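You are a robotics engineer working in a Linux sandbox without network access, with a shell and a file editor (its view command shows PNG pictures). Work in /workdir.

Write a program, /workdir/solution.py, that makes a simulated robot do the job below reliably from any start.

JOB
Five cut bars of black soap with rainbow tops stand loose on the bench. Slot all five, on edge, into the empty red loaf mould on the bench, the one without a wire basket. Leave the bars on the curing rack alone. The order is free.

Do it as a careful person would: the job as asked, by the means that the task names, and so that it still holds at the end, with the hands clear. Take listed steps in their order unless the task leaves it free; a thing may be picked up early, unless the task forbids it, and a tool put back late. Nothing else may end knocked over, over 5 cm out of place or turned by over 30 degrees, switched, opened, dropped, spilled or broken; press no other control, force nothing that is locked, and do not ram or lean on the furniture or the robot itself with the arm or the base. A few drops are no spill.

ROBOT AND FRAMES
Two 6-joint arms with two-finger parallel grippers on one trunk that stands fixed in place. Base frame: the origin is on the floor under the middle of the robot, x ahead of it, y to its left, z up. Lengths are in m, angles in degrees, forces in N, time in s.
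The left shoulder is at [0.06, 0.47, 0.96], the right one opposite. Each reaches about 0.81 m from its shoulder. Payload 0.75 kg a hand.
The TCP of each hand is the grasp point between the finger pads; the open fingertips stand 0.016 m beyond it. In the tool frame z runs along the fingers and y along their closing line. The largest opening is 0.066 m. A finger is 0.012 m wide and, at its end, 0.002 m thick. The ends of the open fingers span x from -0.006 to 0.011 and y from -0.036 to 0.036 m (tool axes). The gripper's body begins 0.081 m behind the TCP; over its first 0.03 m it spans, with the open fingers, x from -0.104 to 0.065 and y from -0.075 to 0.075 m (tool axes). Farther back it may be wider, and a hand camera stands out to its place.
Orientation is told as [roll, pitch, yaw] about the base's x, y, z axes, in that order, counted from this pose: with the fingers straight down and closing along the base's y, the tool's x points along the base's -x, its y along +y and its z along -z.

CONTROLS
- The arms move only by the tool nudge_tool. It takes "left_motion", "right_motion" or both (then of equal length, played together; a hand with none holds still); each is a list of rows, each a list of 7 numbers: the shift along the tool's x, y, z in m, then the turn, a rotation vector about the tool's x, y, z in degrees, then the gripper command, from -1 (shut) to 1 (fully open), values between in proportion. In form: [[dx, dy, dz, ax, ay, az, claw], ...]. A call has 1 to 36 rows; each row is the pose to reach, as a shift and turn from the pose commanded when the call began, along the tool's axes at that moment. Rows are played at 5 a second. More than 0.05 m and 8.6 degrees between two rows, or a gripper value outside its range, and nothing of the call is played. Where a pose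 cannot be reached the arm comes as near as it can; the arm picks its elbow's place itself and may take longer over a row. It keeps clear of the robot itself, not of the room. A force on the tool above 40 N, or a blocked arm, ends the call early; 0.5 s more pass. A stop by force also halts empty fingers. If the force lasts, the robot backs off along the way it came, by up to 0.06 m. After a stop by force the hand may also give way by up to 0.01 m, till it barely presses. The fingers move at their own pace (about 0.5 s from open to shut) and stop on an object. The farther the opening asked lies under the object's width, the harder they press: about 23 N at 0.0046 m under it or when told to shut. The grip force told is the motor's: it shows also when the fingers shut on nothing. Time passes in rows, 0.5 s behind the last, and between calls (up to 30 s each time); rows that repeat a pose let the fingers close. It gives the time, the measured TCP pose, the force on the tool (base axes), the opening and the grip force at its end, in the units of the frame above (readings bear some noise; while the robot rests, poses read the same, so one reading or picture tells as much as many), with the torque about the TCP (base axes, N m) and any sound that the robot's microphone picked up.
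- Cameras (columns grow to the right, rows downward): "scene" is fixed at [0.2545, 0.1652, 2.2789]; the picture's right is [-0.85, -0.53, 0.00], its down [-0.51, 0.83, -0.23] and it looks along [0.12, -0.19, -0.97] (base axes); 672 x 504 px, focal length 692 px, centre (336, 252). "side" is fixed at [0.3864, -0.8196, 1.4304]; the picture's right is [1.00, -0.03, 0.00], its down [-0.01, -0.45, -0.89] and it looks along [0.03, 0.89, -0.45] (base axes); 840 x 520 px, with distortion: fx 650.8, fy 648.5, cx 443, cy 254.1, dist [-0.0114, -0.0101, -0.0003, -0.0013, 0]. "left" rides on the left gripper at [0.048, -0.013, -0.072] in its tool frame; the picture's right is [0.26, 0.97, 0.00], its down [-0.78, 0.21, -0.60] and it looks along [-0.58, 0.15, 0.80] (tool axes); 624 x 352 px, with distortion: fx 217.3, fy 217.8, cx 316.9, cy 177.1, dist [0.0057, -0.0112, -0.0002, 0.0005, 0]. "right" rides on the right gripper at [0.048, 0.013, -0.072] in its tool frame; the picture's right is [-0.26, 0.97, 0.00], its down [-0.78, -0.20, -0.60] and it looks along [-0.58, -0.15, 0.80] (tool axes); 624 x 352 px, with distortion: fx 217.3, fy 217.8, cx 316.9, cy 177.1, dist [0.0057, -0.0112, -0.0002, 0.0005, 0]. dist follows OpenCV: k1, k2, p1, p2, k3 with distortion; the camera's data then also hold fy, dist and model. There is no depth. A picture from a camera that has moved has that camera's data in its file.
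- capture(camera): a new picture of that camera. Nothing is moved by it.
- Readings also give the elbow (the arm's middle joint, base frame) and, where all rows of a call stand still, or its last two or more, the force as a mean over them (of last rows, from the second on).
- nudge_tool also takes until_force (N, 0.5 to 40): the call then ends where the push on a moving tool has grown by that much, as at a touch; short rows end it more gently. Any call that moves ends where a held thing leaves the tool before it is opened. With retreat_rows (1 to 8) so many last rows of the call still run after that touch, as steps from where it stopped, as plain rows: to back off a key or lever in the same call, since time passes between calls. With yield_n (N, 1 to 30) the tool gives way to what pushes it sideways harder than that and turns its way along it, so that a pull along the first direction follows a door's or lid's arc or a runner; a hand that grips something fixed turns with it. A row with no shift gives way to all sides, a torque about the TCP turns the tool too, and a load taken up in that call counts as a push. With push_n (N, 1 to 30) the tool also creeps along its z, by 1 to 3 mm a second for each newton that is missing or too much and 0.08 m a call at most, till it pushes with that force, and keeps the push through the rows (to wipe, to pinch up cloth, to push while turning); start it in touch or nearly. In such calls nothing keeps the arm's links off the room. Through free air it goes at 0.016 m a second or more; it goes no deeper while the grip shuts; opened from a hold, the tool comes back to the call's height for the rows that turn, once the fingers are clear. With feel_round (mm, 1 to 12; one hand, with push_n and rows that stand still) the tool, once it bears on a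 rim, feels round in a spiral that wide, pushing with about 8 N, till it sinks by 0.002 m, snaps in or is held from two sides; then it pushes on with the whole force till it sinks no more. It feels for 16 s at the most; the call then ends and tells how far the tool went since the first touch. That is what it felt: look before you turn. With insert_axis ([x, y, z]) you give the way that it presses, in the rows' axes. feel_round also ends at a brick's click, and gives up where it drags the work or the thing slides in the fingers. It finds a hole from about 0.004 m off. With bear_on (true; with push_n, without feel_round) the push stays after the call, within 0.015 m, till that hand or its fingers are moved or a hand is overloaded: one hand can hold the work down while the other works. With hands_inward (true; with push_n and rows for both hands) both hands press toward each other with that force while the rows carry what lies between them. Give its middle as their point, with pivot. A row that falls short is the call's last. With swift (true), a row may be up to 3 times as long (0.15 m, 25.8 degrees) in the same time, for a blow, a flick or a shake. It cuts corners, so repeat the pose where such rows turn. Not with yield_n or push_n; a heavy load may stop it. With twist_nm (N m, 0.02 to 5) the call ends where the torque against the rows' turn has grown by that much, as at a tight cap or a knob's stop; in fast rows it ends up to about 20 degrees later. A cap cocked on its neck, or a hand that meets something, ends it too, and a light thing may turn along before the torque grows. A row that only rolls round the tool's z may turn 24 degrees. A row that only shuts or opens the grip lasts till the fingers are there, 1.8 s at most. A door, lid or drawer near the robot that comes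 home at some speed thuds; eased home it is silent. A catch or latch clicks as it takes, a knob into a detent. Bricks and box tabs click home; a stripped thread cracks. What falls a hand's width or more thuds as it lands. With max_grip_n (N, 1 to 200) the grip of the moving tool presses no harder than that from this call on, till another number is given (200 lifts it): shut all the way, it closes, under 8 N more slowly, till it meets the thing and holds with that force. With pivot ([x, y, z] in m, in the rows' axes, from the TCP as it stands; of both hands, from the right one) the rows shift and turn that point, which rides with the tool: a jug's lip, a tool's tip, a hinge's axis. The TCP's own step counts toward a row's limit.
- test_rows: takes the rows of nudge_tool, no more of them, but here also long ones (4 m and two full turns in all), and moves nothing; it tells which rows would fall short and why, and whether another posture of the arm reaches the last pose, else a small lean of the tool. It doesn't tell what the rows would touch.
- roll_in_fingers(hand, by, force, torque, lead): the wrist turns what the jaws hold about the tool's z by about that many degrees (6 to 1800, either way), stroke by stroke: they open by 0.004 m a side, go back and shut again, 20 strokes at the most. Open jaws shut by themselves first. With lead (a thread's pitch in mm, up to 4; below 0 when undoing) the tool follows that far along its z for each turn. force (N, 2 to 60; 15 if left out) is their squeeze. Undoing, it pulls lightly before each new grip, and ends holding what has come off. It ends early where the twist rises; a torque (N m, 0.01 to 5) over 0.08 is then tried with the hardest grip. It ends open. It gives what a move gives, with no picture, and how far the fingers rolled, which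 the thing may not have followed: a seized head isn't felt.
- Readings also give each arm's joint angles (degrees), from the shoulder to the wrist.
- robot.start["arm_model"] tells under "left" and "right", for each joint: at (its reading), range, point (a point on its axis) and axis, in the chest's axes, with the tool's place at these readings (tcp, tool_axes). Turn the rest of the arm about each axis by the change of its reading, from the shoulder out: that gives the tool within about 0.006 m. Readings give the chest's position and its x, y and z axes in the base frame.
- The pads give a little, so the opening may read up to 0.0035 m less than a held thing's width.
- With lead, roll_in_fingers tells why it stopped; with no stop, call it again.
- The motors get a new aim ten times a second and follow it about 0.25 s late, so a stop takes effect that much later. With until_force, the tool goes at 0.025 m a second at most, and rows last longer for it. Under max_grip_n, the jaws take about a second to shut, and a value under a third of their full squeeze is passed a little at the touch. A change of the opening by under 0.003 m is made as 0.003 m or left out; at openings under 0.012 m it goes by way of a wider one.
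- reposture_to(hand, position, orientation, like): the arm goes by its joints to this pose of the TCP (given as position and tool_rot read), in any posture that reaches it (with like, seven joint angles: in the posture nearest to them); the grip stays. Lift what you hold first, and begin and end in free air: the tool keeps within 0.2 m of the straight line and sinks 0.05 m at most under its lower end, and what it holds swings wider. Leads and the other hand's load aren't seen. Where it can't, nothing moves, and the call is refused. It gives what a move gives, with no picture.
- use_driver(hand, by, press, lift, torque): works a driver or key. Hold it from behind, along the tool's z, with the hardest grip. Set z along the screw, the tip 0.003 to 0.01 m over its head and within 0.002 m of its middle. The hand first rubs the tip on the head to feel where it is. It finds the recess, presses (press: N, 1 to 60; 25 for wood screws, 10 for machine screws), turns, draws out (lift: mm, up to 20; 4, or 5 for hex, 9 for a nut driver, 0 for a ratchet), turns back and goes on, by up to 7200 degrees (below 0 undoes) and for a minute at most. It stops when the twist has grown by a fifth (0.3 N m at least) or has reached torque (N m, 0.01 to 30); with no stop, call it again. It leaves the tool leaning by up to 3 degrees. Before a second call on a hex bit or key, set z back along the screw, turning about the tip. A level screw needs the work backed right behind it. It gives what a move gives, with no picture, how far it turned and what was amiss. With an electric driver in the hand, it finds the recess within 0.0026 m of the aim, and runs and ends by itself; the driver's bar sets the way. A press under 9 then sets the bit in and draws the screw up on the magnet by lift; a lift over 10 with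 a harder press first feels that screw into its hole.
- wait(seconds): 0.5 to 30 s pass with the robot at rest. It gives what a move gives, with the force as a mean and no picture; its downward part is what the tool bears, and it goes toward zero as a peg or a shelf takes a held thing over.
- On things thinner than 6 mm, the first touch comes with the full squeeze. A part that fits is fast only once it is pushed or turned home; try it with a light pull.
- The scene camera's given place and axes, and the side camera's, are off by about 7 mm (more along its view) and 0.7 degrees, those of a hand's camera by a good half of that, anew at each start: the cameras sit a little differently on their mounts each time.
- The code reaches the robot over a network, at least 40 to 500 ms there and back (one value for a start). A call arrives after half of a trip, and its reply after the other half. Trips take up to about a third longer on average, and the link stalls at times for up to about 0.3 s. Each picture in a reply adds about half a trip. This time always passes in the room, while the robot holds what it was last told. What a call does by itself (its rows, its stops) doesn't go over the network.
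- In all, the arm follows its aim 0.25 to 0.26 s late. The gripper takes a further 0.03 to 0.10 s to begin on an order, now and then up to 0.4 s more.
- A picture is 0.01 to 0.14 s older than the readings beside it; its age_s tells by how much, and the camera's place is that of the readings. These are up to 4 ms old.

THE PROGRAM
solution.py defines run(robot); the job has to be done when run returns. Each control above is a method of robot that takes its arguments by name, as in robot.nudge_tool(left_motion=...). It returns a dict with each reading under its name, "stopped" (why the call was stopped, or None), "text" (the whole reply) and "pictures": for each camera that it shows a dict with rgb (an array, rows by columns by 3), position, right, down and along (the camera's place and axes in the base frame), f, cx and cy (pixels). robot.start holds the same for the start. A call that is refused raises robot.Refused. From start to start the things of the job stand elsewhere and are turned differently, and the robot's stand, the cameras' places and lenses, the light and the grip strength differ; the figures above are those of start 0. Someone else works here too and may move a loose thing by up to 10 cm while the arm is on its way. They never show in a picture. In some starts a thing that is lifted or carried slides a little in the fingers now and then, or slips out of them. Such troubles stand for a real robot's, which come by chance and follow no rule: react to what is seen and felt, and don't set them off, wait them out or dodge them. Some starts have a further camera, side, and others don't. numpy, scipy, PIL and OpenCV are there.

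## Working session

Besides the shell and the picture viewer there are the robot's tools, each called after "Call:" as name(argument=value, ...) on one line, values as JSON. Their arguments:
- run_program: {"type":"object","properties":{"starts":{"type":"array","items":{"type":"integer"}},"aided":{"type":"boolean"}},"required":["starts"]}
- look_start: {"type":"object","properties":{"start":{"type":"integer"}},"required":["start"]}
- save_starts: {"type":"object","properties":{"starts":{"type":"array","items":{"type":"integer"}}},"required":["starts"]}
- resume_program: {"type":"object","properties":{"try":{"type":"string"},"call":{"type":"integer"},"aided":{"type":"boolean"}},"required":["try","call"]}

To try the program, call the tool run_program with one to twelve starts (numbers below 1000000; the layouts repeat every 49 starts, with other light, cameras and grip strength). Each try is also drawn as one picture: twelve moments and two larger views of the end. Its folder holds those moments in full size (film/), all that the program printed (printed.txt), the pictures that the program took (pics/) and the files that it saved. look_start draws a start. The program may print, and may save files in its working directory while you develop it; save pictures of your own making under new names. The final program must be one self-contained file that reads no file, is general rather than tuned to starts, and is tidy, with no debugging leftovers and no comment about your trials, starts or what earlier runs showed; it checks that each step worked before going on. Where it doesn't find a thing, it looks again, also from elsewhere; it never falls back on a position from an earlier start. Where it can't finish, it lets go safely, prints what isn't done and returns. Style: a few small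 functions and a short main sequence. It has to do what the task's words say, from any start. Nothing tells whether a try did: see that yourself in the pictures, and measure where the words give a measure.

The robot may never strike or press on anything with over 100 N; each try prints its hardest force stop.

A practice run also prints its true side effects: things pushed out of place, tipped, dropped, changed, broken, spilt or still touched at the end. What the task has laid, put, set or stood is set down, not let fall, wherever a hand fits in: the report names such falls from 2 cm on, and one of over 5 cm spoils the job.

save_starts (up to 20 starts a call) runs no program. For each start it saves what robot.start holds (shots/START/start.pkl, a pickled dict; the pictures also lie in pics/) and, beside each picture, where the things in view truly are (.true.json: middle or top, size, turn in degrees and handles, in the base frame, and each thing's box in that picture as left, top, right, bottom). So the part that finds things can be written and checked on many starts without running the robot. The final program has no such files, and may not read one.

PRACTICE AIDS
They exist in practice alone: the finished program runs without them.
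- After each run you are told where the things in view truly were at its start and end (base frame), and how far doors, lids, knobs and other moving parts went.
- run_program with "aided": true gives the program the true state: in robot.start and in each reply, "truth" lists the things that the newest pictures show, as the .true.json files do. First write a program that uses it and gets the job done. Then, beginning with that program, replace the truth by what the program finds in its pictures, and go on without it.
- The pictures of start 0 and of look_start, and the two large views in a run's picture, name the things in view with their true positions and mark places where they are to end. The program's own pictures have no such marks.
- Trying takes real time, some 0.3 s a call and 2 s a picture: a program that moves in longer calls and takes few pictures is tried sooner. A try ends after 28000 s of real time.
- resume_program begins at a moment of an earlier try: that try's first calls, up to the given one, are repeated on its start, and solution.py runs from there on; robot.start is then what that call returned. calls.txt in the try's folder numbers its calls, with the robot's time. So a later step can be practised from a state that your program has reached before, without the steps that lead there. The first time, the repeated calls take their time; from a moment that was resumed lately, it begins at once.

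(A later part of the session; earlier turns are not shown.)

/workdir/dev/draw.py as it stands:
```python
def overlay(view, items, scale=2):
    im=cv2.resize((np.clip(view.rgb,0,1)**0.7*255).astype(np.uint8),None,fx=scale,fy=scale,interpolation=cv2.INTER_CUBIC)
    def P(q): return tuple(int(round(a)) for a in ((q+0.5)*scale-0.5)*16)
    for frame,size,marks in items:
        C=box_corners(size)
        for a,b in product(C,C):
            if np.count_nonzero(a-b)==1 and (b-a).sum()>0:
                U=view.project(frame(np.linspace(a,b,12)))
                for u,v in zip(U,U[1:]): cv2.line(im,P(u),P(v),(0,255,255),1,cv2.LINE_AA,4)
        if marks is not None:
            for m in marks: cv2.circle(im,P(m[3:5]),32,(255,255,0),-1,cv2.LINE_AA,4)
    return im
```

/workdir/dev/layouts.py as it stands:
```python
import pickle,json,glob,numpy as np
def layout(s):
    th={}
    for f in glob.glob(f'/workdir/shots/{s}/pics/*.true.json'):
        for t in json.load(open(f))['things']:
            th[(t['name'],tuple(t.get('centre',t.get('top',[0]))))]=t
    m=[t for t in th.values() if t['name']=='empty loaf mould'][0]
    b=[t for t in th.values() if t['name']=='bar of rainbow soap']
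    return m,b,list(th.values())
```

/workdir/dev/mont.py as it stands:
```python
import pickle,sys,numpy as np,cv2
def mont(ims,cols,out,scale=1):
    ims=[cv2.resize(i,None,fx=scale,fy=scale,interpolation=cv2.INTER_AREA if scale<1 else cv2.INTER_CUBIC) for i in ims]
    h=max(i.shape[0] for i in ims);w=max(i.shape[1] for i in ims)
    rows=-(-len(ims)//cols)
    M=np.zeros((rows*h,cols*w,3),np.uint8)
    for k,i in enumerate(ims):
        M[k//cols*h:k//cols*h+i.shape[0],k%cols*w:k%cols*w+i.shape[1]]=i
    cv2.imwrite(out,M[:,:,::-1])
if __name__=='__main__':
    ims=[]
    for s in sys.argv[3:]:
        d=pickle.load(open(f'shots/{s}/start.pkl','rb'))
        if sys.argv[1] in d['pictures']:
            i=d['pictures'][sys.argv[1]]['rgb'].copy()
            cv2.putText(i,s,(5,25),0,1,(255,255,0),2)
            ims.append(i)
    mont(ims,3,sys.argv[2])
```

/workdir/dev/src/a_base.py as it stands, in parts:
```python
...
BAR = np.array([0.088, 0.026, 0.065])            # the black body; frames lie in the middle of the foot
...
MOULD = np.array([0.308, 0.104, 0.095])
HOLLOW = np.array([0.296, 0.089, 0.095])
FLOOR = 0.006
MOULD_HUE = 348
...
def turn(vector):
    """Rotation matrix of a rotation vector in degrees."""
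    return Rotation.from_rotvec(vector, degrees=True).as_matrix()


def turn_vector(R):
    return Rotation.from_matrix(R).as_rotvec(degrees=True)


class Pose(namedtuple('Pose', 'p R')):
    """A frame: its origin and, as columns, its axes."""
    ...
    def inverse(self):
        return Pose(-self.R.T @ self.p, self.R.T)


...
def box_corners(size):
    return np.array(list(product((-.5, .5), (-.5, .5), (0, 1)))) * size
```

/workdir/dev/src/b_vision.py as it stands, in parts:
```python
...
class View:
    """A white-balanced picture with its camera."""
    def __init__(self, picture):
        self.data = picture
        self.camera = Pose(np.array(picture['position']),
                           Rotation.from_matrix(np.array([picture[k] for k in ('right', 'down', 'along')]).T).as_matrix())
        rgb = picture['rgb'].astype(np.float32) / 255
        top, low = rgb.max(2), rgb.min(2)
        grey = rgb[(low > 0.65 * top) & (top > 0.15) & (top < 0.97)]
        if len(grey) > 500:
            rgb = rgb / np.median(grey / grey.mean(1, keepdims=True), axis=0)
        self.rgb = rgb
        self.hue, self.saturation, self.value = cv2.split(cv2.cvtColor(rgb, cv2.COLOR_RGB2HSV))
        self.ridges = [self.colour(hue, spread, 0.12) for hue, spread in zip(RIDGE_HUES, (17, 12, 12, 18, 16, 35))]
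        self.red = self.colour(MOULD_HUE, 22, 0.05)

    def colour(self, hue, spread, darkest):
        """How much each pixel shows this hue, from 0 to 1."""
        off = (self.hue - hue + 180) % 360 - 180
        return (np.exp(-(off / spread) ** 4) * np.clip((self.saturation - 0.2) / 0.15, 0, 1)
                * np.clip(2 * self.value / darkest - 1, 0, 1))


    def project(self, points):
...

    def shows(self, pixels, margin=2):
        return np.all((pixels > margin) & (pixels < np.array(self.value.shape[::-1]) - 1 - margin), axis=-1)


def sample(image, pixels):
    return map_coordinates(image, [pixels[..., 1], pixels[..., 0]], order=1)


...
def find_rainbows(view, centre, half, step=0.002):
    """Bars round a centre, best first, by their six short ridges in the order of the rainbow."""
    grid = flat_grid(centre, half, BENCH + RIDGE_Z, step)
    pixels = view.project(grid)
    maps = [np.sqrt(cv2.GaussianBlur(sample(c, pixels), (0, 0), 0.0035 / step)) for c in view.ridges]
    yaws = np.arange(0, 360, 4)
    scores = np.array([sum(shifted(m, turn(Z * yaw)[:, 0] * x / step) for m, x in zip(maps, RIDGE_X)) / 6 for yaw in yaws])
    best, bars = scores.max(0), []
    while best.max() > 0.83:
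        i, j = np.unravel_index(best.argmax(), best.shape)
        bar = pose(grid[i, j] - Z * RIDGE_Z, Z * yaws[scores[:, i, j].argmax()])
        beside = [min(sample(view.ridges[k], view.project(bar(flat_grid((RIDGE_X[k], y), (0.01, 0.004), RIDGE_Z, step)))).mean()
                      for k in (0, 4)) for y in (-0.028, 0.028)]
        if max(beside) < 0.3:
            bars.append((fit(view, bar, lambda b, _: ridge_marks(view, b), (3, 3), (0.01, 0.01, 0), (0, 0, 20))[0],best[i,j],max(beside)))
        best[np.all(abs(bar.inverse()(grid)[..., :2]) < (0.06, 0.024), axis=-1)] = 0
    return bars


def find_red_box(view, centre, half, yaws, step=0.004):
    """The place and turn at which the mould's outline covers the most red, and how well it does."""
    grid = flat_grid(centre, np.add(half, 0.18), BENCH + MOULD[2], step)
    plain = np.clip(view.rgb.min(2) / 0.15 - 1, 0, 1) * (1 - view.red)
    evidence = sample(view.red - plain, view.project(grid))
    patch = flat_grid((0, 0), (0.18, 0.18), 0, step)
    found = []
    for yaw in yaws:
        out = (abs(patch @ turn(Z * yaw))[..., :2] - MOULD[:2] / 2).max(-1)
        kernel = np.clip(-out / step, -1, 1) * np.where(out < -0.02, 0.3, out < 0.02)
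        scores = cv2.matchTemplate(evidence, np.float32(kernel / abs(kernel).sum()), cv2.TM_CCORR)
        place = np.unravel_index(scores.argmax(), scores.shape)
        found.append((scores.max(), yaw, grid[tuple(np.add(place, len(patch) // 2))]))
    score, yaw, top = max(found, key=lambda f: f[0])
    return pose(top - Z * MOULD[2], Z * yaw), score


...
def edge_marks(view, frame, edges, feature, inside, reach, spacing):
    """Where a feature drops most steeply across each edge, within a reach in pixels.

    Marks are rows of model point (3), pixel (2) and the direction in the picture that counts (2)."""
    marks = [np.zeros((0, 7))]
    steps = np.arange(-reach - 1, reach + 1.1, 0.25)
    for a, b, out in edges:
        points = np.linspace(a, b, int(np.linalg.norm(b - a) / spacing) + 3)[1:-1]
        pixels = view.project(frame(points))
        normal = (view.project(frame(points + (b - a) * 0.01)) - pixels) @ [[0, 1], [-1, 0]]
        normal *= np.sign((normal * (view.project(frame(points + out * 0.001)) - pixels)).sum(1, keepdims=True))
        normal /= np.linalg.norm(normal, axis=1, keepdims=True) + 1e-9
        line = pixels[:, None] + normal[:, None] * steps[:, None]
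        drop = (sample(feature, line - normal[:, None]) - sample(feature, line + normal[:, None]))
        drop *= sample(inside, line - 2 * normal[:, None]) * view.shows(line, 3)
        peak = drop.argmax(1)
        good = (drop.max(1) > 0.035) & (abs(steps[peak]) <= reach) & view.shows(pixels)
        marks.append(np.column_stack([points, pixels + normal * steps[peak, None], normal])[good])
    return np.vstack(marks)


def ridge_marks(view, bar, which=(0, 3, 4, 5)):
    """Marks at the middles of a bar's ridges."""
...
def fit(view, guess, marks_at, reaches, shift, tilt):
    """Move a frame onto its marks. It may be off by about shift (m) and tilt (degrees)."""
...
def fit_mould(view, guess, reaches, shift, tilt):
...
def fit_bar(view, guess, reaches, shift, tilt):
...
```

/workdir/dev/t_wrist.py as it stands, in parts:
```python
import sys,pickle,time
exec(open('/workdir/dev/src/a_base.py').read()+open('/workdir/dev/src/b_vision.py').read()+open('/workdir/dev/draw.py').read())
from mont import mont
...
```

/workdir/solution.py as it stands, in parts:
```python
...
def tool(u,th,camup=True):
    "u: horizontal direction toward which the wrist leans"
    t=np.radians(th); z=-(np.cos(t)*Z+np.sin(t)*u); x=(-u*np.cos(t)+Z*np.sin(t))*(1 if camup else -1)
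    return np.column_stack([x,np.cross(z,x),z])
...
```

View /tmp/z.png

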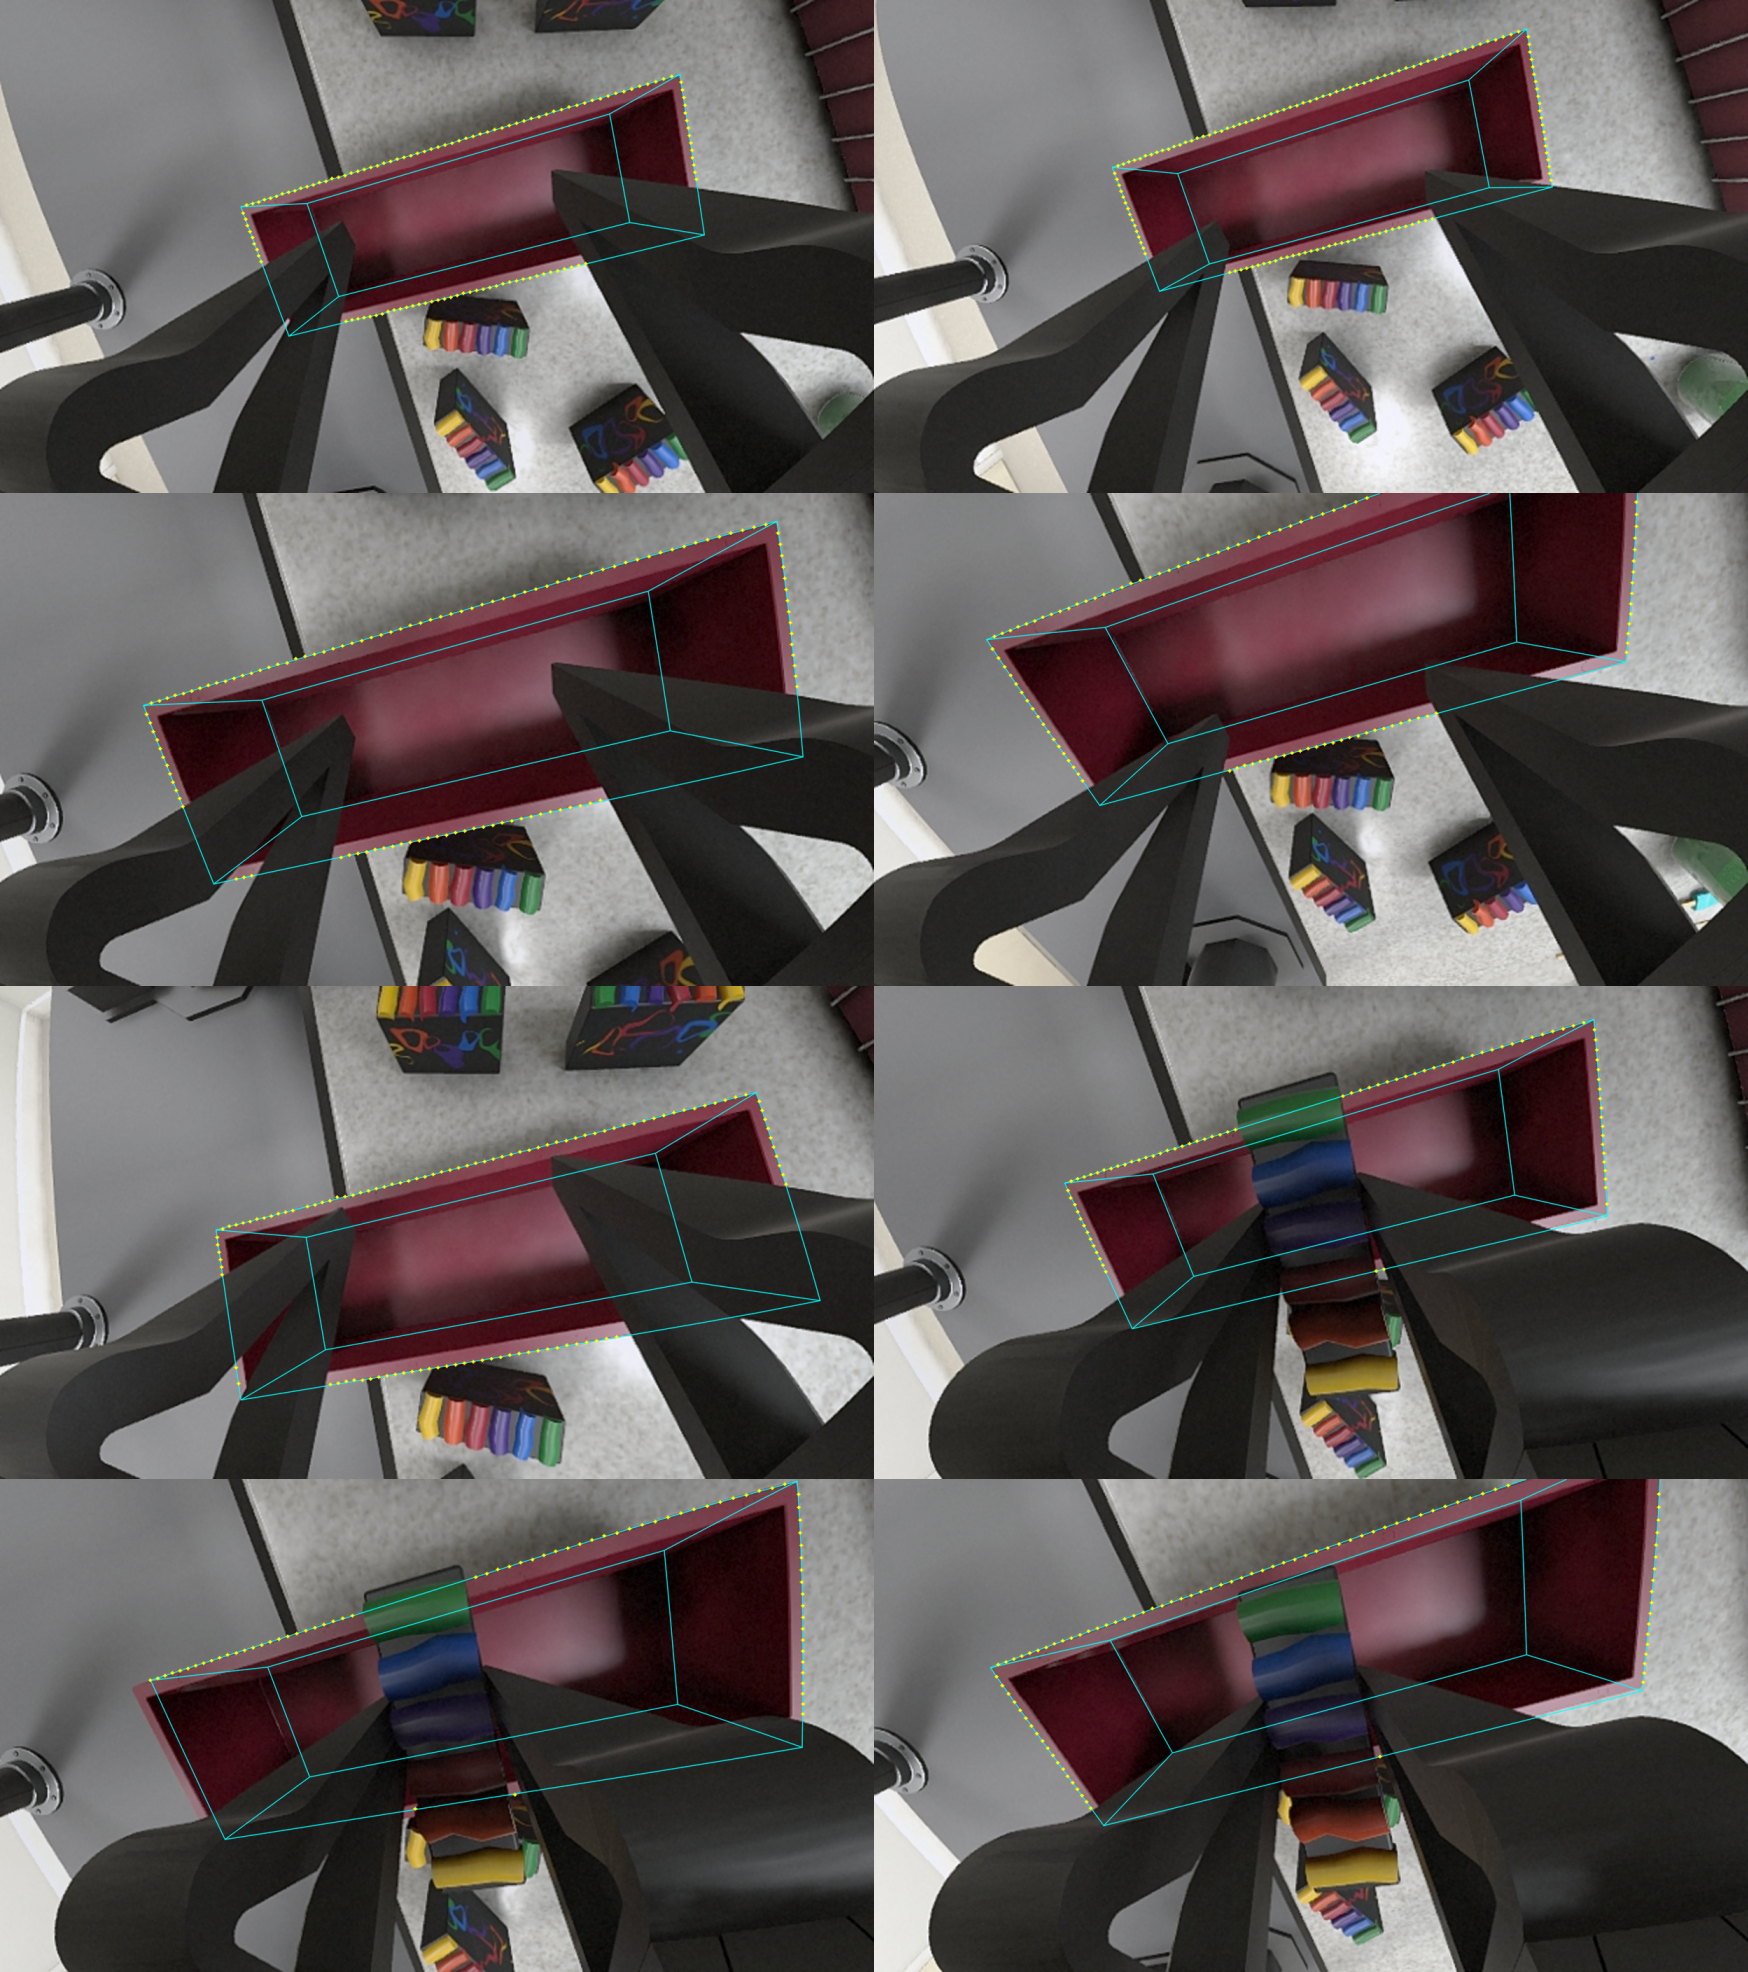

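View /tmp/z2.png

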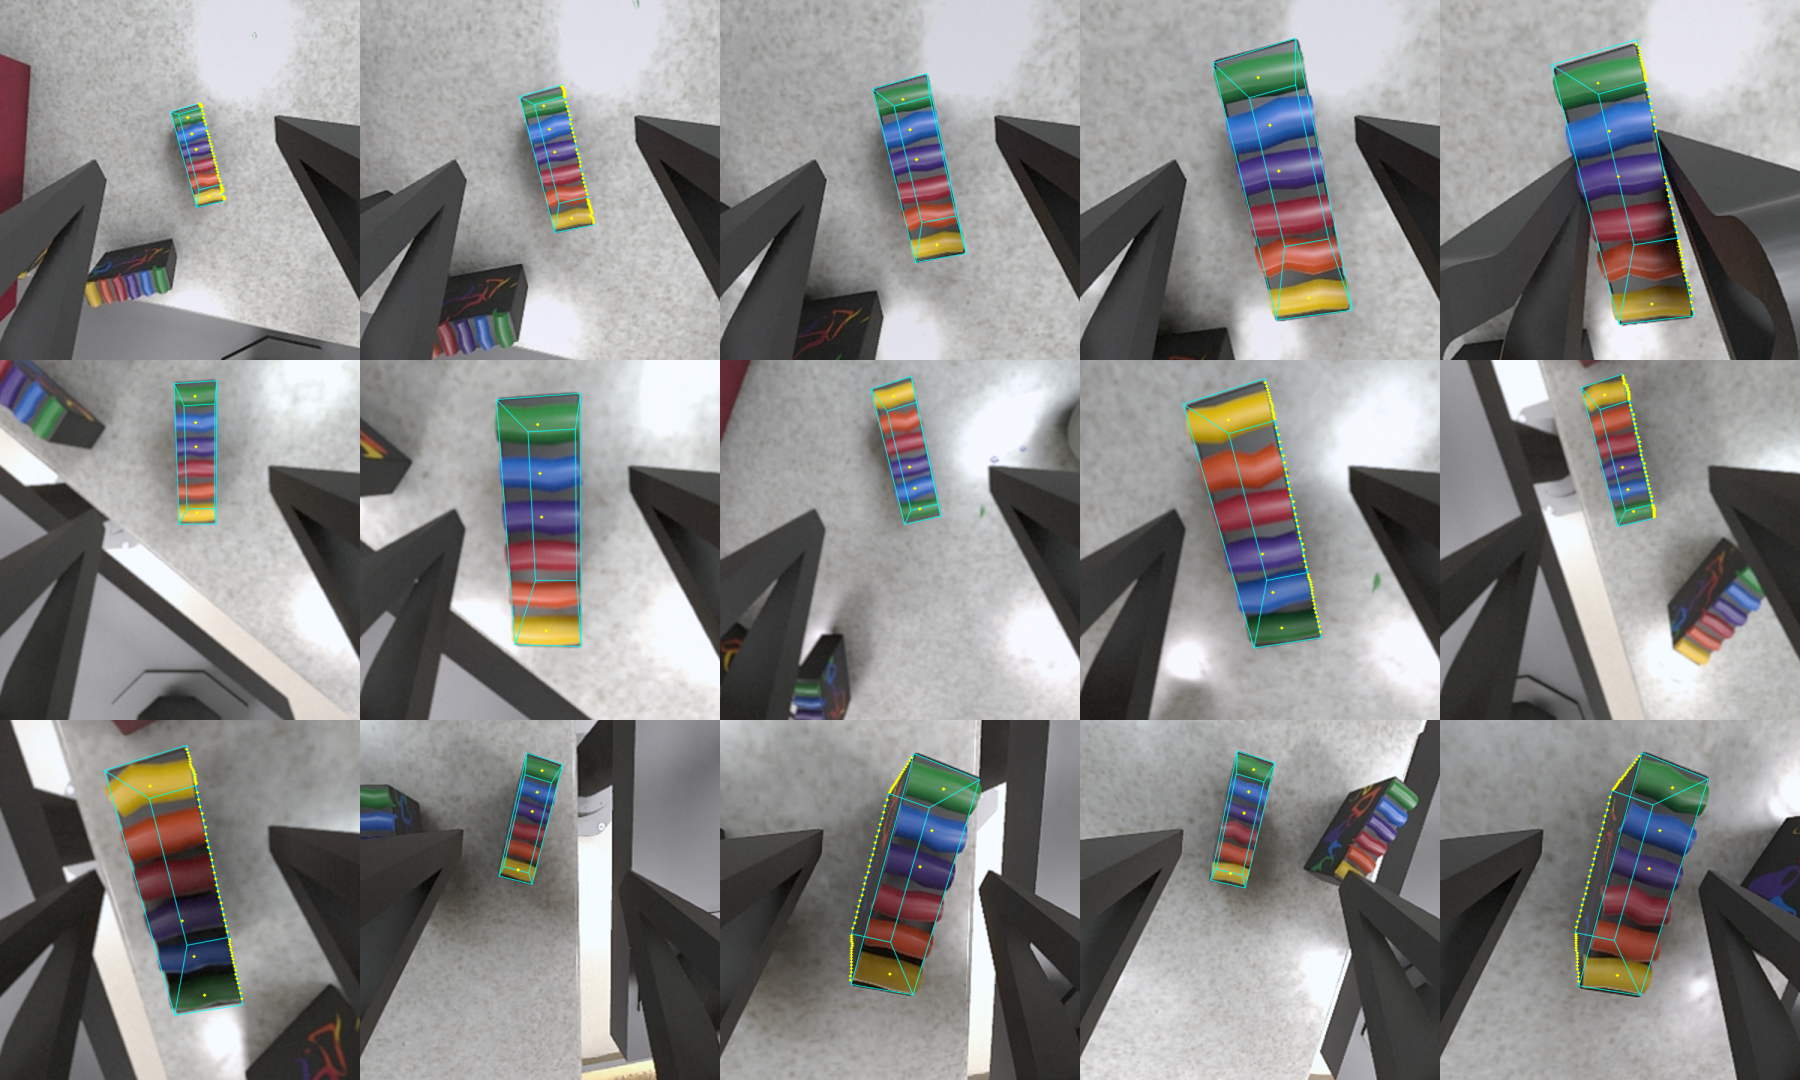

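```bash
cd /workdir/dev; cat > src/c_arm.py <<'E'


# ---------------------------------------------------------------- the arms

SHOULDER = {'left': np.array([0.06, 0.47, 0.96]), 'right': np.array([0.06, -0.47, 0.96])}
UPPER_ARM, FOREARM, HAND = 0.3059, 0.300, 0.1997
OPEN = 0.066


def joints(side, tool):
    """Angles from the shoulder to the wrist that put the tool there, or nearest to it."""
    wrist = tool.p - HAND * tool.R[:, 2] - SHOULDER[side]
    d = min(np.linalg.norm(wrist), UPPER_ARM + FOREARM - 0.002)
    heading, slope = np.arctan2(wrist[1], wrist[0]), np.arctan2(np.hypot(*wrist[:2]), wrist[2])
    upper = slope - np.arccos((UPPER_ARM ** 2 + d * d - FOREARM ** 2) / (2 * UPPER_ARM * d))
    fore = slope + np.arccos((FOREARM ** 2 + d * d - UPPER_ARM ** 2) / (2 * FOREARM * d))
    hand = Rotation.from_euler('ZY', [heading, fore]).inv() * Rotation.from_matrix(tool.R)
    return np.degrees([heading, upper, fore - upper, *hand.as_euler('ZYZ')])


def tool_at(side, q):
    upper, fore = (Rotation.from_euler('ZY', [q[0], a], degrees=True).as_matrix() for a in (q[1], q[1] + q[2]))
    R = fore @ Rotation.from_euler('ZYZ', q[3:], degrees=True).as_matrix()
    return Pose(SHOULDER[side] + UPPER_ARM * upper[:, 2] + FOREARM * fore[:, 2] + HAND * R[:, 2], R)


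def line(a, b, step, angle=4):
    """Poses from a to b, without a."""
    rotation = turn_vector(b.R @ a.R.T)
    n = int(max(np.linalg.norm(b.p - a.p) / step, np.linalg.norm(rotation) / angle)) + 1
    return [Pose(a.p + (b.p - a.p) * t, turn(rotation * t) @ a.R) for t in np.arange(1, n + 1) / n]


def finger_corners(gap):
    """The two fingers, each as the corners of a wedge in the tool frame."""
    wedge = [(x, gap / 2 + y, z) for xs, ys, z in (((-0.005, 0.007), (0, 0.003), 0.016), ((-0.030, 0.026), (0.007, 0.032), -0.050))
             for x in xs for y in ys]
    return [np.array(wedge) * (1, sign, 1) for sign in (1, -1)]


class Arm:
    """One arm. It makes up for its joints' friction and for the tilt by which its readings are seen to be off."""

    def __init__(self, robot, side):
        self.robot, self.side = robot, side
        self.skew = pose()
        self.lag = np.array([[0.2, 1.5, 0.5, 0.5, 0.5, 0.5], [-0.2, -0.6, -0.6, -0.5, -0.5, -0.5]])
        self.claw, self.held = 1.0, None
        self.read(robot.start)
        self.aim = self.reading

    def read(self, reply):
        R = Rotation.from_euler('xyz', reply[self.side + '_tool_rot'], degrees=True).as_matrix()
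        self.reading = Pose(np.array(reply[self.side + '_position']), R * (-1, 1, -1))
        self.gap = reply[self.side + '_finger_gap']

    @property
    def pose(self):
        return self.reading @ self.skew

    def play(self, aims, **options):
        """Run through these commanded poses; False if something stopped the arm."""
        for first in range(0, len(aims), 20):
            part = aims[first:first + 20]
            steps = [self.aim.inverse() @ aim for aim in part]
            rows = [[*s.p.tolist(), *turn_vector(s.R).tolist(), self.claw] for s in steps]
            reply = self.robot.nudge_tool(**{self.side + '_motion': rows}, **options)
            self.read(reply)
            self.aim = self.reading if reply['stopped'] else part[-1]
            if reply['stopped']:
                return False
        return True

    def follow(self, path, free=True, **options):
        """Run through joint angles, each joint led by what it lags in the way that it turns."""
        start = at = joints(self.side, self.reading)
        q, aims, way = joints(self.side, self.aim), [self.aim], np.zeros(6)
        for goal in path:
            moving = abs(goal - at) > 0.12
            way = np.where(moving, np.sign(goal - at), way)
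            q = np.where(moving, goal - np.where(way > 0, self.lag[1], self.lag[0]), q)
            at = np.where(moving, goal, at)
            aims += line(aims[-1], tool_at(self.side, q), 0.045, 8)
        done = self.play(aims[1:] + aims[-1:], **options)
        now = joints(self.side, self.reading)
        if done and free:
            for j in np.flatnonzero((way != 0) & (abs(now - start) > 0.1)):
                self.lag[int(way[j] > 0), j] += 0.7 * (np.clip(now[j] - q[j], -3, 3) - self.lag[int(way[j] > 0), j])
        return done

    def move(self, *goals, step=0.03, **options):
        """Straight from goal to goal."""
        poses = [self.pose]
        for goal in goals:
            poses += line(poses[-1], goal, step)
        return self.follow([joints(self.side, p @ self.skew.inverse()) for p in poses[1:]], **options)

    def swing(self, goal):
        """By the joints, so that the wrist never winds past its stop."""
        a, b = joints(self.side, self.reading), joints(self.side, goal @ self.skew.inverse())
        n = int(np.sum(abs(b - a) * (0.7, 0.7, 0.5, 0.3, 0.3, 0.5)) / 4) + 1
        return self.follow(np.linspace(a, b, n + 1)[1:])

    def fingers(self, gap, **options):
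        self.claw = 2 * gap / OPEN - 1
        return self.play([self.aim] * 3, **options)

    def look(self):
        view = View(self.robot.capture(camera=self.side)['pictures'][self.side])
        view.camera = self.pose @ self.reading.inverse() @ view.camera
        for corners in finger_corners(self.gap):
            view.hide(self.pose(corners))
        return view

    def level(self, thing):
        """Take a thing that was just seen from here as upright, and return it so."""
        tilt = Rotation.align_vectors([Z], [thing.R[:, 2]])[0].as_matrix()
        self.skew = Pose(self.skew.p, self.reading.R.T @ tilt @ self.pose.R)
        return Pose(self.reading.p + tilt @ (thing.p - self.reading.p), tilt @ thing.R)
E
python3 - <<'E'
s=open('src/b_vision.py').read()
s=s.replace('''        self.red = self.colour(MOULD_HUE, 22, 0.05)
''','''        self.red = self.colour(MOULD_HUE, 22, 0.05)
        self.free = np.ones_like(self.red)
''').replace("self.colour(hue, spread, 0.12)","self.colour(hue, spread, 0.07)")
s=s.replace('''    def shows(self''','''    def hide(self, corners):
        """Rule out what lies behind a convex thing."""
        outline = cv2.convexHull(self.project(corners).astype(np.int32))
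        cv2.fillConvexPoly(self.free, outline, 0)
        cv2.polylines(self.free, [outline], True, 0, 16)

    def shows(self''')
s=s.replace("drop *= sample(inside, line - 2 * normal[:, None]) * view.shows(line, 3)","drop *= sample(inside, line - 2 * normal[:, None]) * sample(view.free, line) * view.shows(line, 3)")
s=s.replace("& view.shows(pixels)\n","& (sample(view.free, pixels) > 0.9)\n")
s=s.replace("evidence = sample(view.red - plain, view.project(grid))","evidence = sample((view.red - plain) * view.free, view.project(grid))")
s=s.replace("bars.append((fit(view, bar, lambda b, _: ridge_marks(view, b), (3, 3), (0.01, 0.01, 0), (0, 0, 20))[0],best[i,j],max(beside)))","bars.append(fit(view, bar, lambda b, _: ridge_marks(view, b), (3, 3), (0.01, 0.01, 0), (0, 0, 20))[0])")
open('src/b_vision.py','w').write(s)
s=open('draw.py').read()
s=s.replace("    im=cv2.resize((np.clip(view.rgb,0,1)**0.7*255)","    im=cv2.resize((np.clip(view.rgb+(1-view.free[...,None])*[0,0,0.12],0,1)**0.7*255)")
open('draw.py','w').write(s)
E
cat > spy.py <<'E'


import pickle
class Spy:
    """Logs every call."""
    def __init__(s,robot):
        s.robot=robot; s.start=robot.start; s.Refused=robot.Refused; s.log=[('start',None,robot.start)]; s.last=dict(robot.start); s.n=0
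    def __getattr__(s,name):
        def call(**k):
            r=getattr(s.robot,name)(**k); s.n+=1; s.last.update(r); s.log.append((name,k,r))
            if r.get('stopped'): print('   STOP',s.n,r['stopped'])
            extra=[l for l in r.get('text','').split('\n') if l and not l.startswith(('left','right','chest','clock'))]
            if extra and name!='capture': print('   TEXT',s.n,' '.join(extra)[:200])
            return r
        return call
    def save(s): pickle.dump(s.log,open('log.pkl','wb'))
    def truth(s,name): return [t for t in s.last.get('truth',[]) if t['name']==name]
_shots=[0]
def shot(tag,view,items):
    _shots[0]+=1
    cv2.imwrite('v%03d_%s.jpg'%(_shots[0],tag),overlay(view,items)[:,:,::-1])
def fmt(P): return '[%s | %s]'%(' '.join('%.1f'%a for a in P.p*1e3),' '.join('%.1f'%a for a in turn_vector(P.R)))
E
cat > e5.py <<'E'

def grip(tilt,back,height):
    return pose((-back,0,height),Y*(180+tilt))
def facing(frame,point):
    return frame if frame.R[:,0]@(point-frame.p)>0 else frame@pose(rotation=Z*180)
def tipped(lead,alpha,gap,z):
    R=turn(Y*lead*alpha)
    return Pose(np.array([lead*(HOLLOW[1]/2-gap),0,HOLLOW[2]-FLOOR+z])-R[:,0]*lead*BAR[0]/2,R)
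def see_held(arm,view,shift,tilt):
    bar,mk,e=fit(view,arm.pose@arm.held,lambda b,_:ridge_marks(view,b),(3,3,3),shift,tilt)
    arm.held=arm.pose.inverse()@bar
    view.hide(bar(box_corners(BAR+(0,0.002,0.008))))
    return bar,mk
def run(robot):
    robot=Spy(robot)
    try: main(robot)
    finally: robot.save()
def main(robot):
    arms={s:Arm(robot,s) for s in SHOULDER}
    for s,a in arms.items():
        a.swing(Pose(np.array([0.16,0.7*np.sign(SHOULDER[s][1]),1.15]),np.diag([-1.,1,-1])))
    v=View(robot.capture(camera='scene')['pictures']['scene'])
    bars=find_rainbows(v,(0.42,0),(0.33,0.6))
    mould,sc=find_red_box(v,(0.42,0),(0.25,0.4),np.arange(-90,90,4))
    mould=fit_mould(v,mould,(10,6,4),np.array([0.03,0.03,0.0]),np.array([0,0,8]))[0]
    shot('scene',v,[(mould,MOULD,None)]+[(b,BAR,None) for b in bars])
    arm=arms[SIDE]; S=SHOULDER[SIDE]
    G=grip(TH,0.010,0.057)
    bars=[b for b in bars if abs(joints(SIDE,facing(b,S)@G)[5])<160 and (b.p[1]-mould.p[1])*S[1]>0]
    bar=min(bars,key=lambda b:abs(np.linalg.norm(b.p-S)-0.42))
    F=facing(bar,S); flip=F.inverse()@bar
    sy=1 if SIDE=='right' else -1
    arm.swing(F@(G+(0.06,0,0.16)))
    arm.move(F@(G+(0.075,0.025*sy,0.075)))
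    v=arm.look()
    c=find_rainbows(v,bar.p,(0.09,0.09),0.001); bar=min(c,key=lambda b:np.linalg.norm(b.p-bar.p))
    bar,mk,e=fit_bar(v,bar,(10,6,3,2),0.015,4); shot('hover',v,[(bar,BAR,mk)])
    bar=arm.level(bar); print('skew',fmt(arm.skew),len(mk),len(e))
    F=bar@flip
    arm.move(F@(G+(0,0,0.07)),F@(G+(0,0,0.04)))
    v=arm.look(); b2,mk,e=fit_bar(v,bar,(6,3,2),0.004,np.array([.3,.3,1])); shot('near',v,[(b2,BAR,mk)])
    print('near',fmt(bar.inverse()@b2),'tool err',fmt((F@(G+(0,0,0.04))).inverse()@arm.pose)); bar=arm.level(b2); F=bar@flip
    arm.move(F@G,step=0.012); print('tool err',fmt((F@G).inverse()@arm.pose))
    arm.fingers(0); print('gap',arm.gap,'tool err',fmt((F@G).inverse()@arm.pose))
    arm.held=arm.pose.inverse()@bar; print('held0',fmt(G@arm.held@flip))
    y=arm.held.R[:,1]; arm.held=Pose(arm.held.p,Rotation.align_vectors([Y*np.sign(y[1])],[y])[0].as_matrix()@arm.held.R)
    v=arm.look(); b,mk=see_held(arm,v,0.005,0.7); shot('closed',v,[(b,BAR,mk)]); print('held1',fmt(G@arm.held@flip))
    arm.move(arm.pose+Z*0.14)
    def slot_of(m): return facing(m@pose((SLOT,0,FLOOR),Z*90),S)
    def tool_for(m,inslot): return slot_of(m)@inslot@flip@arm.held.inverse()
    arm.swing(tool_for(mould,pose((0.01,0,0.15))))
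    v=arm.look(); b,mk0=see_held(arm,v,0.002,0.3); print('held2',fmt(G@arm.held@flip))
    y0=turn_vector(mould.R)[2]
    m,sc=find_red_box(v,mould.p,(0.06,0.06),y0+np.arange(-12,13,2))
    m,mk,e=fit_mould(v,m,(16,10,6,3,2),0.02,4); shot('high',v,[(m,MOULD,mk),(b,BAR,mk0)]); mould=arm.level(m)
    print('skew',fmt(arm.skew),'mould',fmt(mould),len(mk),len(e))
    def track(tag):
        nonlocal mould
        v=arm.look(); b,mk0=see_held(arm,v,0.002,0.3)
        m,mk,e=fit_mould(v,mould,(10,5,3,2),0.004,0.7); shot(tag,v,[(m,MOULD,mk),(b,BAR,mk0)])
        print('  ',tag,'mould moved',fmt(mould.inverse()@m),len(mk),len(e),'held',fmt(G@arm.held@flip)); mould=arm.level(m)
    def state(tag):
        b=max(robot.truth('bar of rainbow soap'),key=lambda t:-np.linalg.norm(t['centre']-arm.pose.p)); m=robot.truth('empty loaf mould')[0]
        M=pose(m['centre'],Z*m['yaw']); r=robot.last
        print('  ',tag,'est',fmt(slot_of(mould).inverse()@arm.pose@arm.held@flip),'true y %.1f z %d tilt %s'%(M.inverse()(b['centre'])[1]*1e3*np.sign(M.R[:,1]@(S-M.p)),round((b['centre'][2]-0.942)*1e3),b.get('tilt')),'mould',m['centre'],m['yaw'],'F',r[SIDE+'_contact_force'])
    for lead,alpha,dy,dp,dyaw in TRIALS:
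        print('TRIAL',lead,alpha,dy,dp,dyaw,'call',robot.n)
        gap=0.005 if alpha else 0.0005; over=-0.003 if alpha else 0.0005
        arm.move(tool_for(mould,tipped(lead,alpha,gap,0.04)),tool_for(mould,tipped(lead,alpha,gap,0.015)),step=0.015)
        track('low')
        err=pose((dy*1e-3,0,0.089),(0,dp,dyaw))@pose((0,0,-0.089))
        T=lambda *a: tool_for(mould,err@tipped(lead,*a))
        arm.move(T(alpha,gap,0.007),step=0.005); state('pre ')
        arm.move(T(alpha,gap,-0.007),step=0.005,free=False); state('dip ')
        arm.move(T(alpha,over,-0.007),T(alpha*0.3,over,-0.010),T(0,0.0005,-0.028),step=0.003,free=False); state('in  ')
        arm.move(T(0,0.0005,-0.092),step=0.008,free=False); state('down')
        track('down')
        arm.move(tool_for(mould,pose((0,0,0.13))),step=0.015,free=False); state('up  ')
E
cat > build.sh <<'E'
#!/bin/bash
# usage: build.sh experiment.py "config"
cd /workdir/dev; (cat src/a_base.py src/b_vision.py src/c_arm.py draw.py spy.py; echo "$2"; cat $1) > ../solution.py; python3 -m py_compile ../solution.py
E
chmod +x build.sh; ./build.sh e5.py "SIDE='right';TH=28;SLOT=0.0;TRIALS=[(1,10,0,0,0),(-1,10,0,0,0),(1,0,0,0,0)]"; python3 -c "
from layouts import *
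for s in (1,3,5,7,22): print(s,layout(s)[0]['centre'],layout(s)[0]['yaw'])"
```

```text
1 [0.435, -0.05, 0.947] 0.0
3 [0.352, 0.002, 0.947] 165.0
5 [0.453, 0.034, 0.947] -172.0
7 [0.362, 0.094, 0.947] 165.0
22 [0.329, -0.012, 0.947] -180.0
```

Call:
run_program(starts=[22], aided=true)

```text
start 22: the program ran to its end; ended at 110 s after 46 calls; force stops 0; side effects: rainbow bar is still touched; picture: runs/008_start22/film.png
truly, at the start (base frame, m): bar of rainbow soap middle [0.341, 0.165, 0.936], turned -17.0 degrees; spare mould top [0.329, -0.012, 0.906], turned -180.0 degrees; bar of rainbow soap middle [0.288, -0.218, 0.936], turned -65.0 degrees; bar of rainbow soap middle [0.477, 0.128, 0.936], turned 166.0 degrees; bar of rainbow soap middle [0.315, -0.112, 0.936], turned -19.0 degrees; bar of rainbow soap middle [0.427, -0.262, 0.936], turned 26.0 degrees; empty loaf mould middle [0.329, -0.012, 0.947], turned -180.0 degrees; pink spatula spoon middle [0.562, 0.258, 0.904], turned -47.0 degrees; cup of green batter middle [0.67, -0.325, 0.95], turned -80.0 degrees
truly, at the end (base frame, m): bar of rainbow soap middle [0.341, 0.165, 0.936], turned -17.0 degrees; spare mould top [0.328, -0.021, 0.906], turned 179.0 degrees; bar of rainbow soap middle [0.288, -0.218, 0.936], turned -65.0 degrees; bar of rainbow soap middle [0.477, 0.128, 0.936], turned 166.0 degrees; bar of rainbow soap middle [0.323, -0.016, 1.131], turned 90.0 degrees; bar of rainbow soap middle [0.427, -0.262, 0.936], turned 26.0 degrees; empty loaf mould middle [0.328, -0.021, 0.947], turned 179.0 degrees; key of the stick blender middle [0.545, 0.71, 1.208], slid to -0.0 (shut 0.0, open 0.003); pink spatula spoon middle [0.562, 0.258, 0.904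], turned -47.0 degrees; batch card middle [0.305, 0.995, 0.9], turned 0.0 degrees; wire basket middle [0.714, 0.002, 0.957], turned -79.0 degrees; stick blender middle [0.57, 0.71, 1.07], turned -90.0 degrees; rainbow soap loaf middle [0.715, -0.001, 0.952]; loaf mould middle [0.715, 0.0, 0.953], turned -79.0 degrees
truly, parts that move: kitchen scale tare button slides from 0 (shut) to 2 (open) mm: -0 at the start, -0 to -0 on the way, -0 at the end; key of the stick blender slides from 0 (shut) to 3 (open) mm: -0 at the start, -0 to -0 on the way, -0 at the end; dial turns from 0 (shut) to 355 (open) degrees: 0 at the start, 0 to 0 on the way, 0 at the end; microwave door turns from 0 (shut) to 100 (open) degrees: 0 at the start, 0 to 0 on the way, 0 at the end
| 0.0 -0.0 2.0] 71 71
TRIAL 1 10 0 0 0 call 22
   low mould moved [2.7 1.0 -2.2 | -0.0 0.4 -1.5] 50 50 held [-0.2 1.2 -1.3 | -0.0 -0.6 0.2]
   pre  est [-4.7 -0.9 101.9 | -0.3 10.0 0.1] true y -1.0 z 96 tilt 9 mould [0.329, -0.01, 0.947] -180.0 F [-1.8, -1.2, 1.7]
   dip  est [-4.3 -0.4 89.4 | -0.0 10.0 0.3] true y -0.0 z 83 tilt 9 mould [0.329, -0.01, 0.947] -180.0 F [2.1, 1.5, 5.8]
   in   est [3.0 2.9 63.4 | 0.1 0.1 -0.1] true y 0.0 z 58 tilt 2 mould [0.329, -0.011, 0.947] -180.0 F [-8.3, -14.1, -2.0]
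   down est [0.4 5.3 5.2 | 0.3 0.7 -0.3] true y 0.0 z 0 tilt 2 mould [0.329, -0.01, 0.947] -180.0 F [4.1, 1.0, 14.2]
   down mould moved [-0.1 -3.6 -1.8 | 0.1 0.5 -0.9] 23 24 held [0.1 1.2 -2.3 | -0.0 -0.6 0.2]
   up   est [1.6 0.2 129.9 | -0.1 -0.1 -0.0] true y 3.0 z 124 tilt 1 mould [0.329, -0.01, 0.947] -180.0 F [-12.2, -18.1, -12.4]
TRIAL -1 10 0 0 0 call 30
   low mould moved [-1.9 2.0 4.6 | -0.0 -0.1 2.3] 47 47 held [-0.2 0.9 -2.3 | -0.0 -0.6 0.2]
   pre  est [4.9 -0.3 101.2 | -0.2 -10.2 -0.2] true y -1.0 z 100 tilt 10 mould [0.329, -0.01, 0.947] -180.0 F [6.7, 9.7, -2.2]
   dip  est [3.0 0.7 90.0 | 0.2 -10.0 0.4] true y -3.0 z 89 tilt 10 mould [0.329, -0.01, 0.947] -180.0 F [16.1, 24.0, 7.4]
   in   est [-1.7 -0.5 65.9 | 0.4 0.4 0.1] true y -1.0 z 65 tilt 2 mould [0.329, -0.01, 0.947] -180.0 F [13.4, 17.7, 5.0]
   down est [-1.1 2.1 1.8 | 0.2 0.4 -0.3] true y 0.0 z 1 tilt 2 mould [0.329, -0.01, 0.947] -180.0 F [2.7, 0.8, 8.6]
   down mould moved [-0.0 -1.1 -0.7 | 0.0 1.0 -1.7] 20 20 held [0.0 1.0 -1.8 | -0.0 -0.6 0.2]
   up   est [-0.6 -2.9 130.2 | -0.4 -0.3 0.7] true y -0.0 z 128 tilt 0 mould [0.329, -0.01, 0.947] -180.0 F [-13.3, -17.7, -13.2]
TRIAL 1 0 0 0 0 call 38
   low mould moved [4.9 2.5 1.2 | 0.2 -0.4 1.4] 69 69 held [-0.2 0.7 -1.5 | 0.0 -0.6 0.3]
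   pre  est [-0.9 -1.9 95.1 | -0.3 -0.1 0.2] true y -2.0 z 93 tilt 1 mould [0.329, -0.01, 0.947] -180.0 F [0.0, 1.4, 5.2]
   dip  est [0.0 1.1 87.4 | 0.7 0.8 0.1] true y 0.0 z 86 tilt 3 mould [0.329, -0.01, 0.947] -180.0 F [12.8, 15.9, 6.6]
   in   est [0.4 2.2 64.6 | 0.4 0.6 -0.1] true y 1.0 z 65 tilt 12 mould [0.329, -0.008, 0.942] -180.0 F [5.7, 6.5, 4.3]
   down est [-7.5 6.2 20.5 | 1.8 3.4 -0.5] true y -6.9 z 61 tilt 32 mould [0.33, -0.013, 0.945] 179.0 F [6.4, 10.1, 13.8]
   down mould moved [-0.0 -1.7 -0.8 | 0.1 0.0 -0.1] 6 9 held [-0.2 0.7 -1.5 | 0.0 -0.6 0.3]
   up   est [0.8 -0.9 130.6 | -0.2 -0.2 0.2] true y -4.9 z 189 tilt 38 mould [0.328, -0.021, 0.947] 179.0 F [-10.5, -16.9, -10.7]
```

```bash
cd /workdir; head -12 runs/008_start22/printed.txt; ls runs/008_start22; cat > dev/show.py <<'E'
import sys,glob,cv2
sys.path.insert(0,'/workdir/dev')
from mont import mont
run=glob.glob('/workdir/runs/%s*'%sys.argv[1])[0]; f=sorted(glob.glob(run+'/v*.jpg'))
sel=[x for x in f if any(a in x.split('/')[-1] for a in sys.argv[2].split(','))]
a,b=(int(x) for x in sys.argv[3].split(':')) if len(sys.argv)>3 else (0,99)
ims=[]
for x in sel[a:b]:
    i=cv2.imread(x)[:,:,::-1].copy(); i=cv2.resize(i,None,fx=704/i.shape[0],fy=704/i.shape[0]); cv2.putText(i,x.split('/')[-1],(10,40),0,1.3,(255,255,0),3); ims.append(i)
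mont(ims,3 if len(ims)>4 else 2,'/tmp/z.png',0.5 if len(ims)>4 else 0.7)
E
python3 dev/show.py 008 v 1:10
```

```text
skew [0.0 0.0 0.0 | 1.7 4.7 0.9] 71 72
near [-1.4 1.4 2.1 | -0.0 -0.0 -0.1] tool err [-5.9 -1.7 -0.8 | 0.6 -0.1 -1.2]
tool err [3.0 -3.5 -10.2 | 1.3 0.7 0.8]
gap 0.0253 tool err [1.6 -0.8 -1.9 | 0.1 0.6 0.1]
held0 [1.1 1.0 -2.3 | 0.2 -0.6 0.1]
held1 [-0.6 0.5 -2.4 | 0.0 -0.6 0.1]
held2 [-0.4 1.5 -1.0 | -0.0 -0.6 0.2]
skew [0.0 0.0 0.0 | 0.4 -1.6 0.1] mould [317.1 -18.4 908.7 | 0.0 -0.0 2.0] 71 71
TRIAL 1 10 0 0 0 call 22
   low mould moved [2.7 1.0 -2.2 | -0.0 0.4 -1.5] 50 50 held [-0.2 1.2 -1.3 | -0.0 -0.6 0.2]
   pre  est [-4.7 -0.9 101.9 | -0.3 10.0 0.1] true y -1.0 z 96 tilt 9 mould [0.329, -0.01, 0.947] -180.0 F [-1.8, -1.2, 1.7]
   dip  est [-4.3 -0.4 89.4 | -0.0 10.0 0.3] true y -0.0 z 83 tilt 9 mould [0.329, -0.01, 0.947] -180.0 F [2.1, 1.5, 5.8]
calls.txt
film
film.png
log.pkl
pics
printed.txt
solution.py
v001_scene.jpg
v002_hover.jpg
v003_near.jpg
v004_closed.jpg
v005_high.jpg
v006_low.jpg
v007_down.jpg
v008_low.jpg
v009_down.jpg
v010_low.jpg
v011_down.jpg
```

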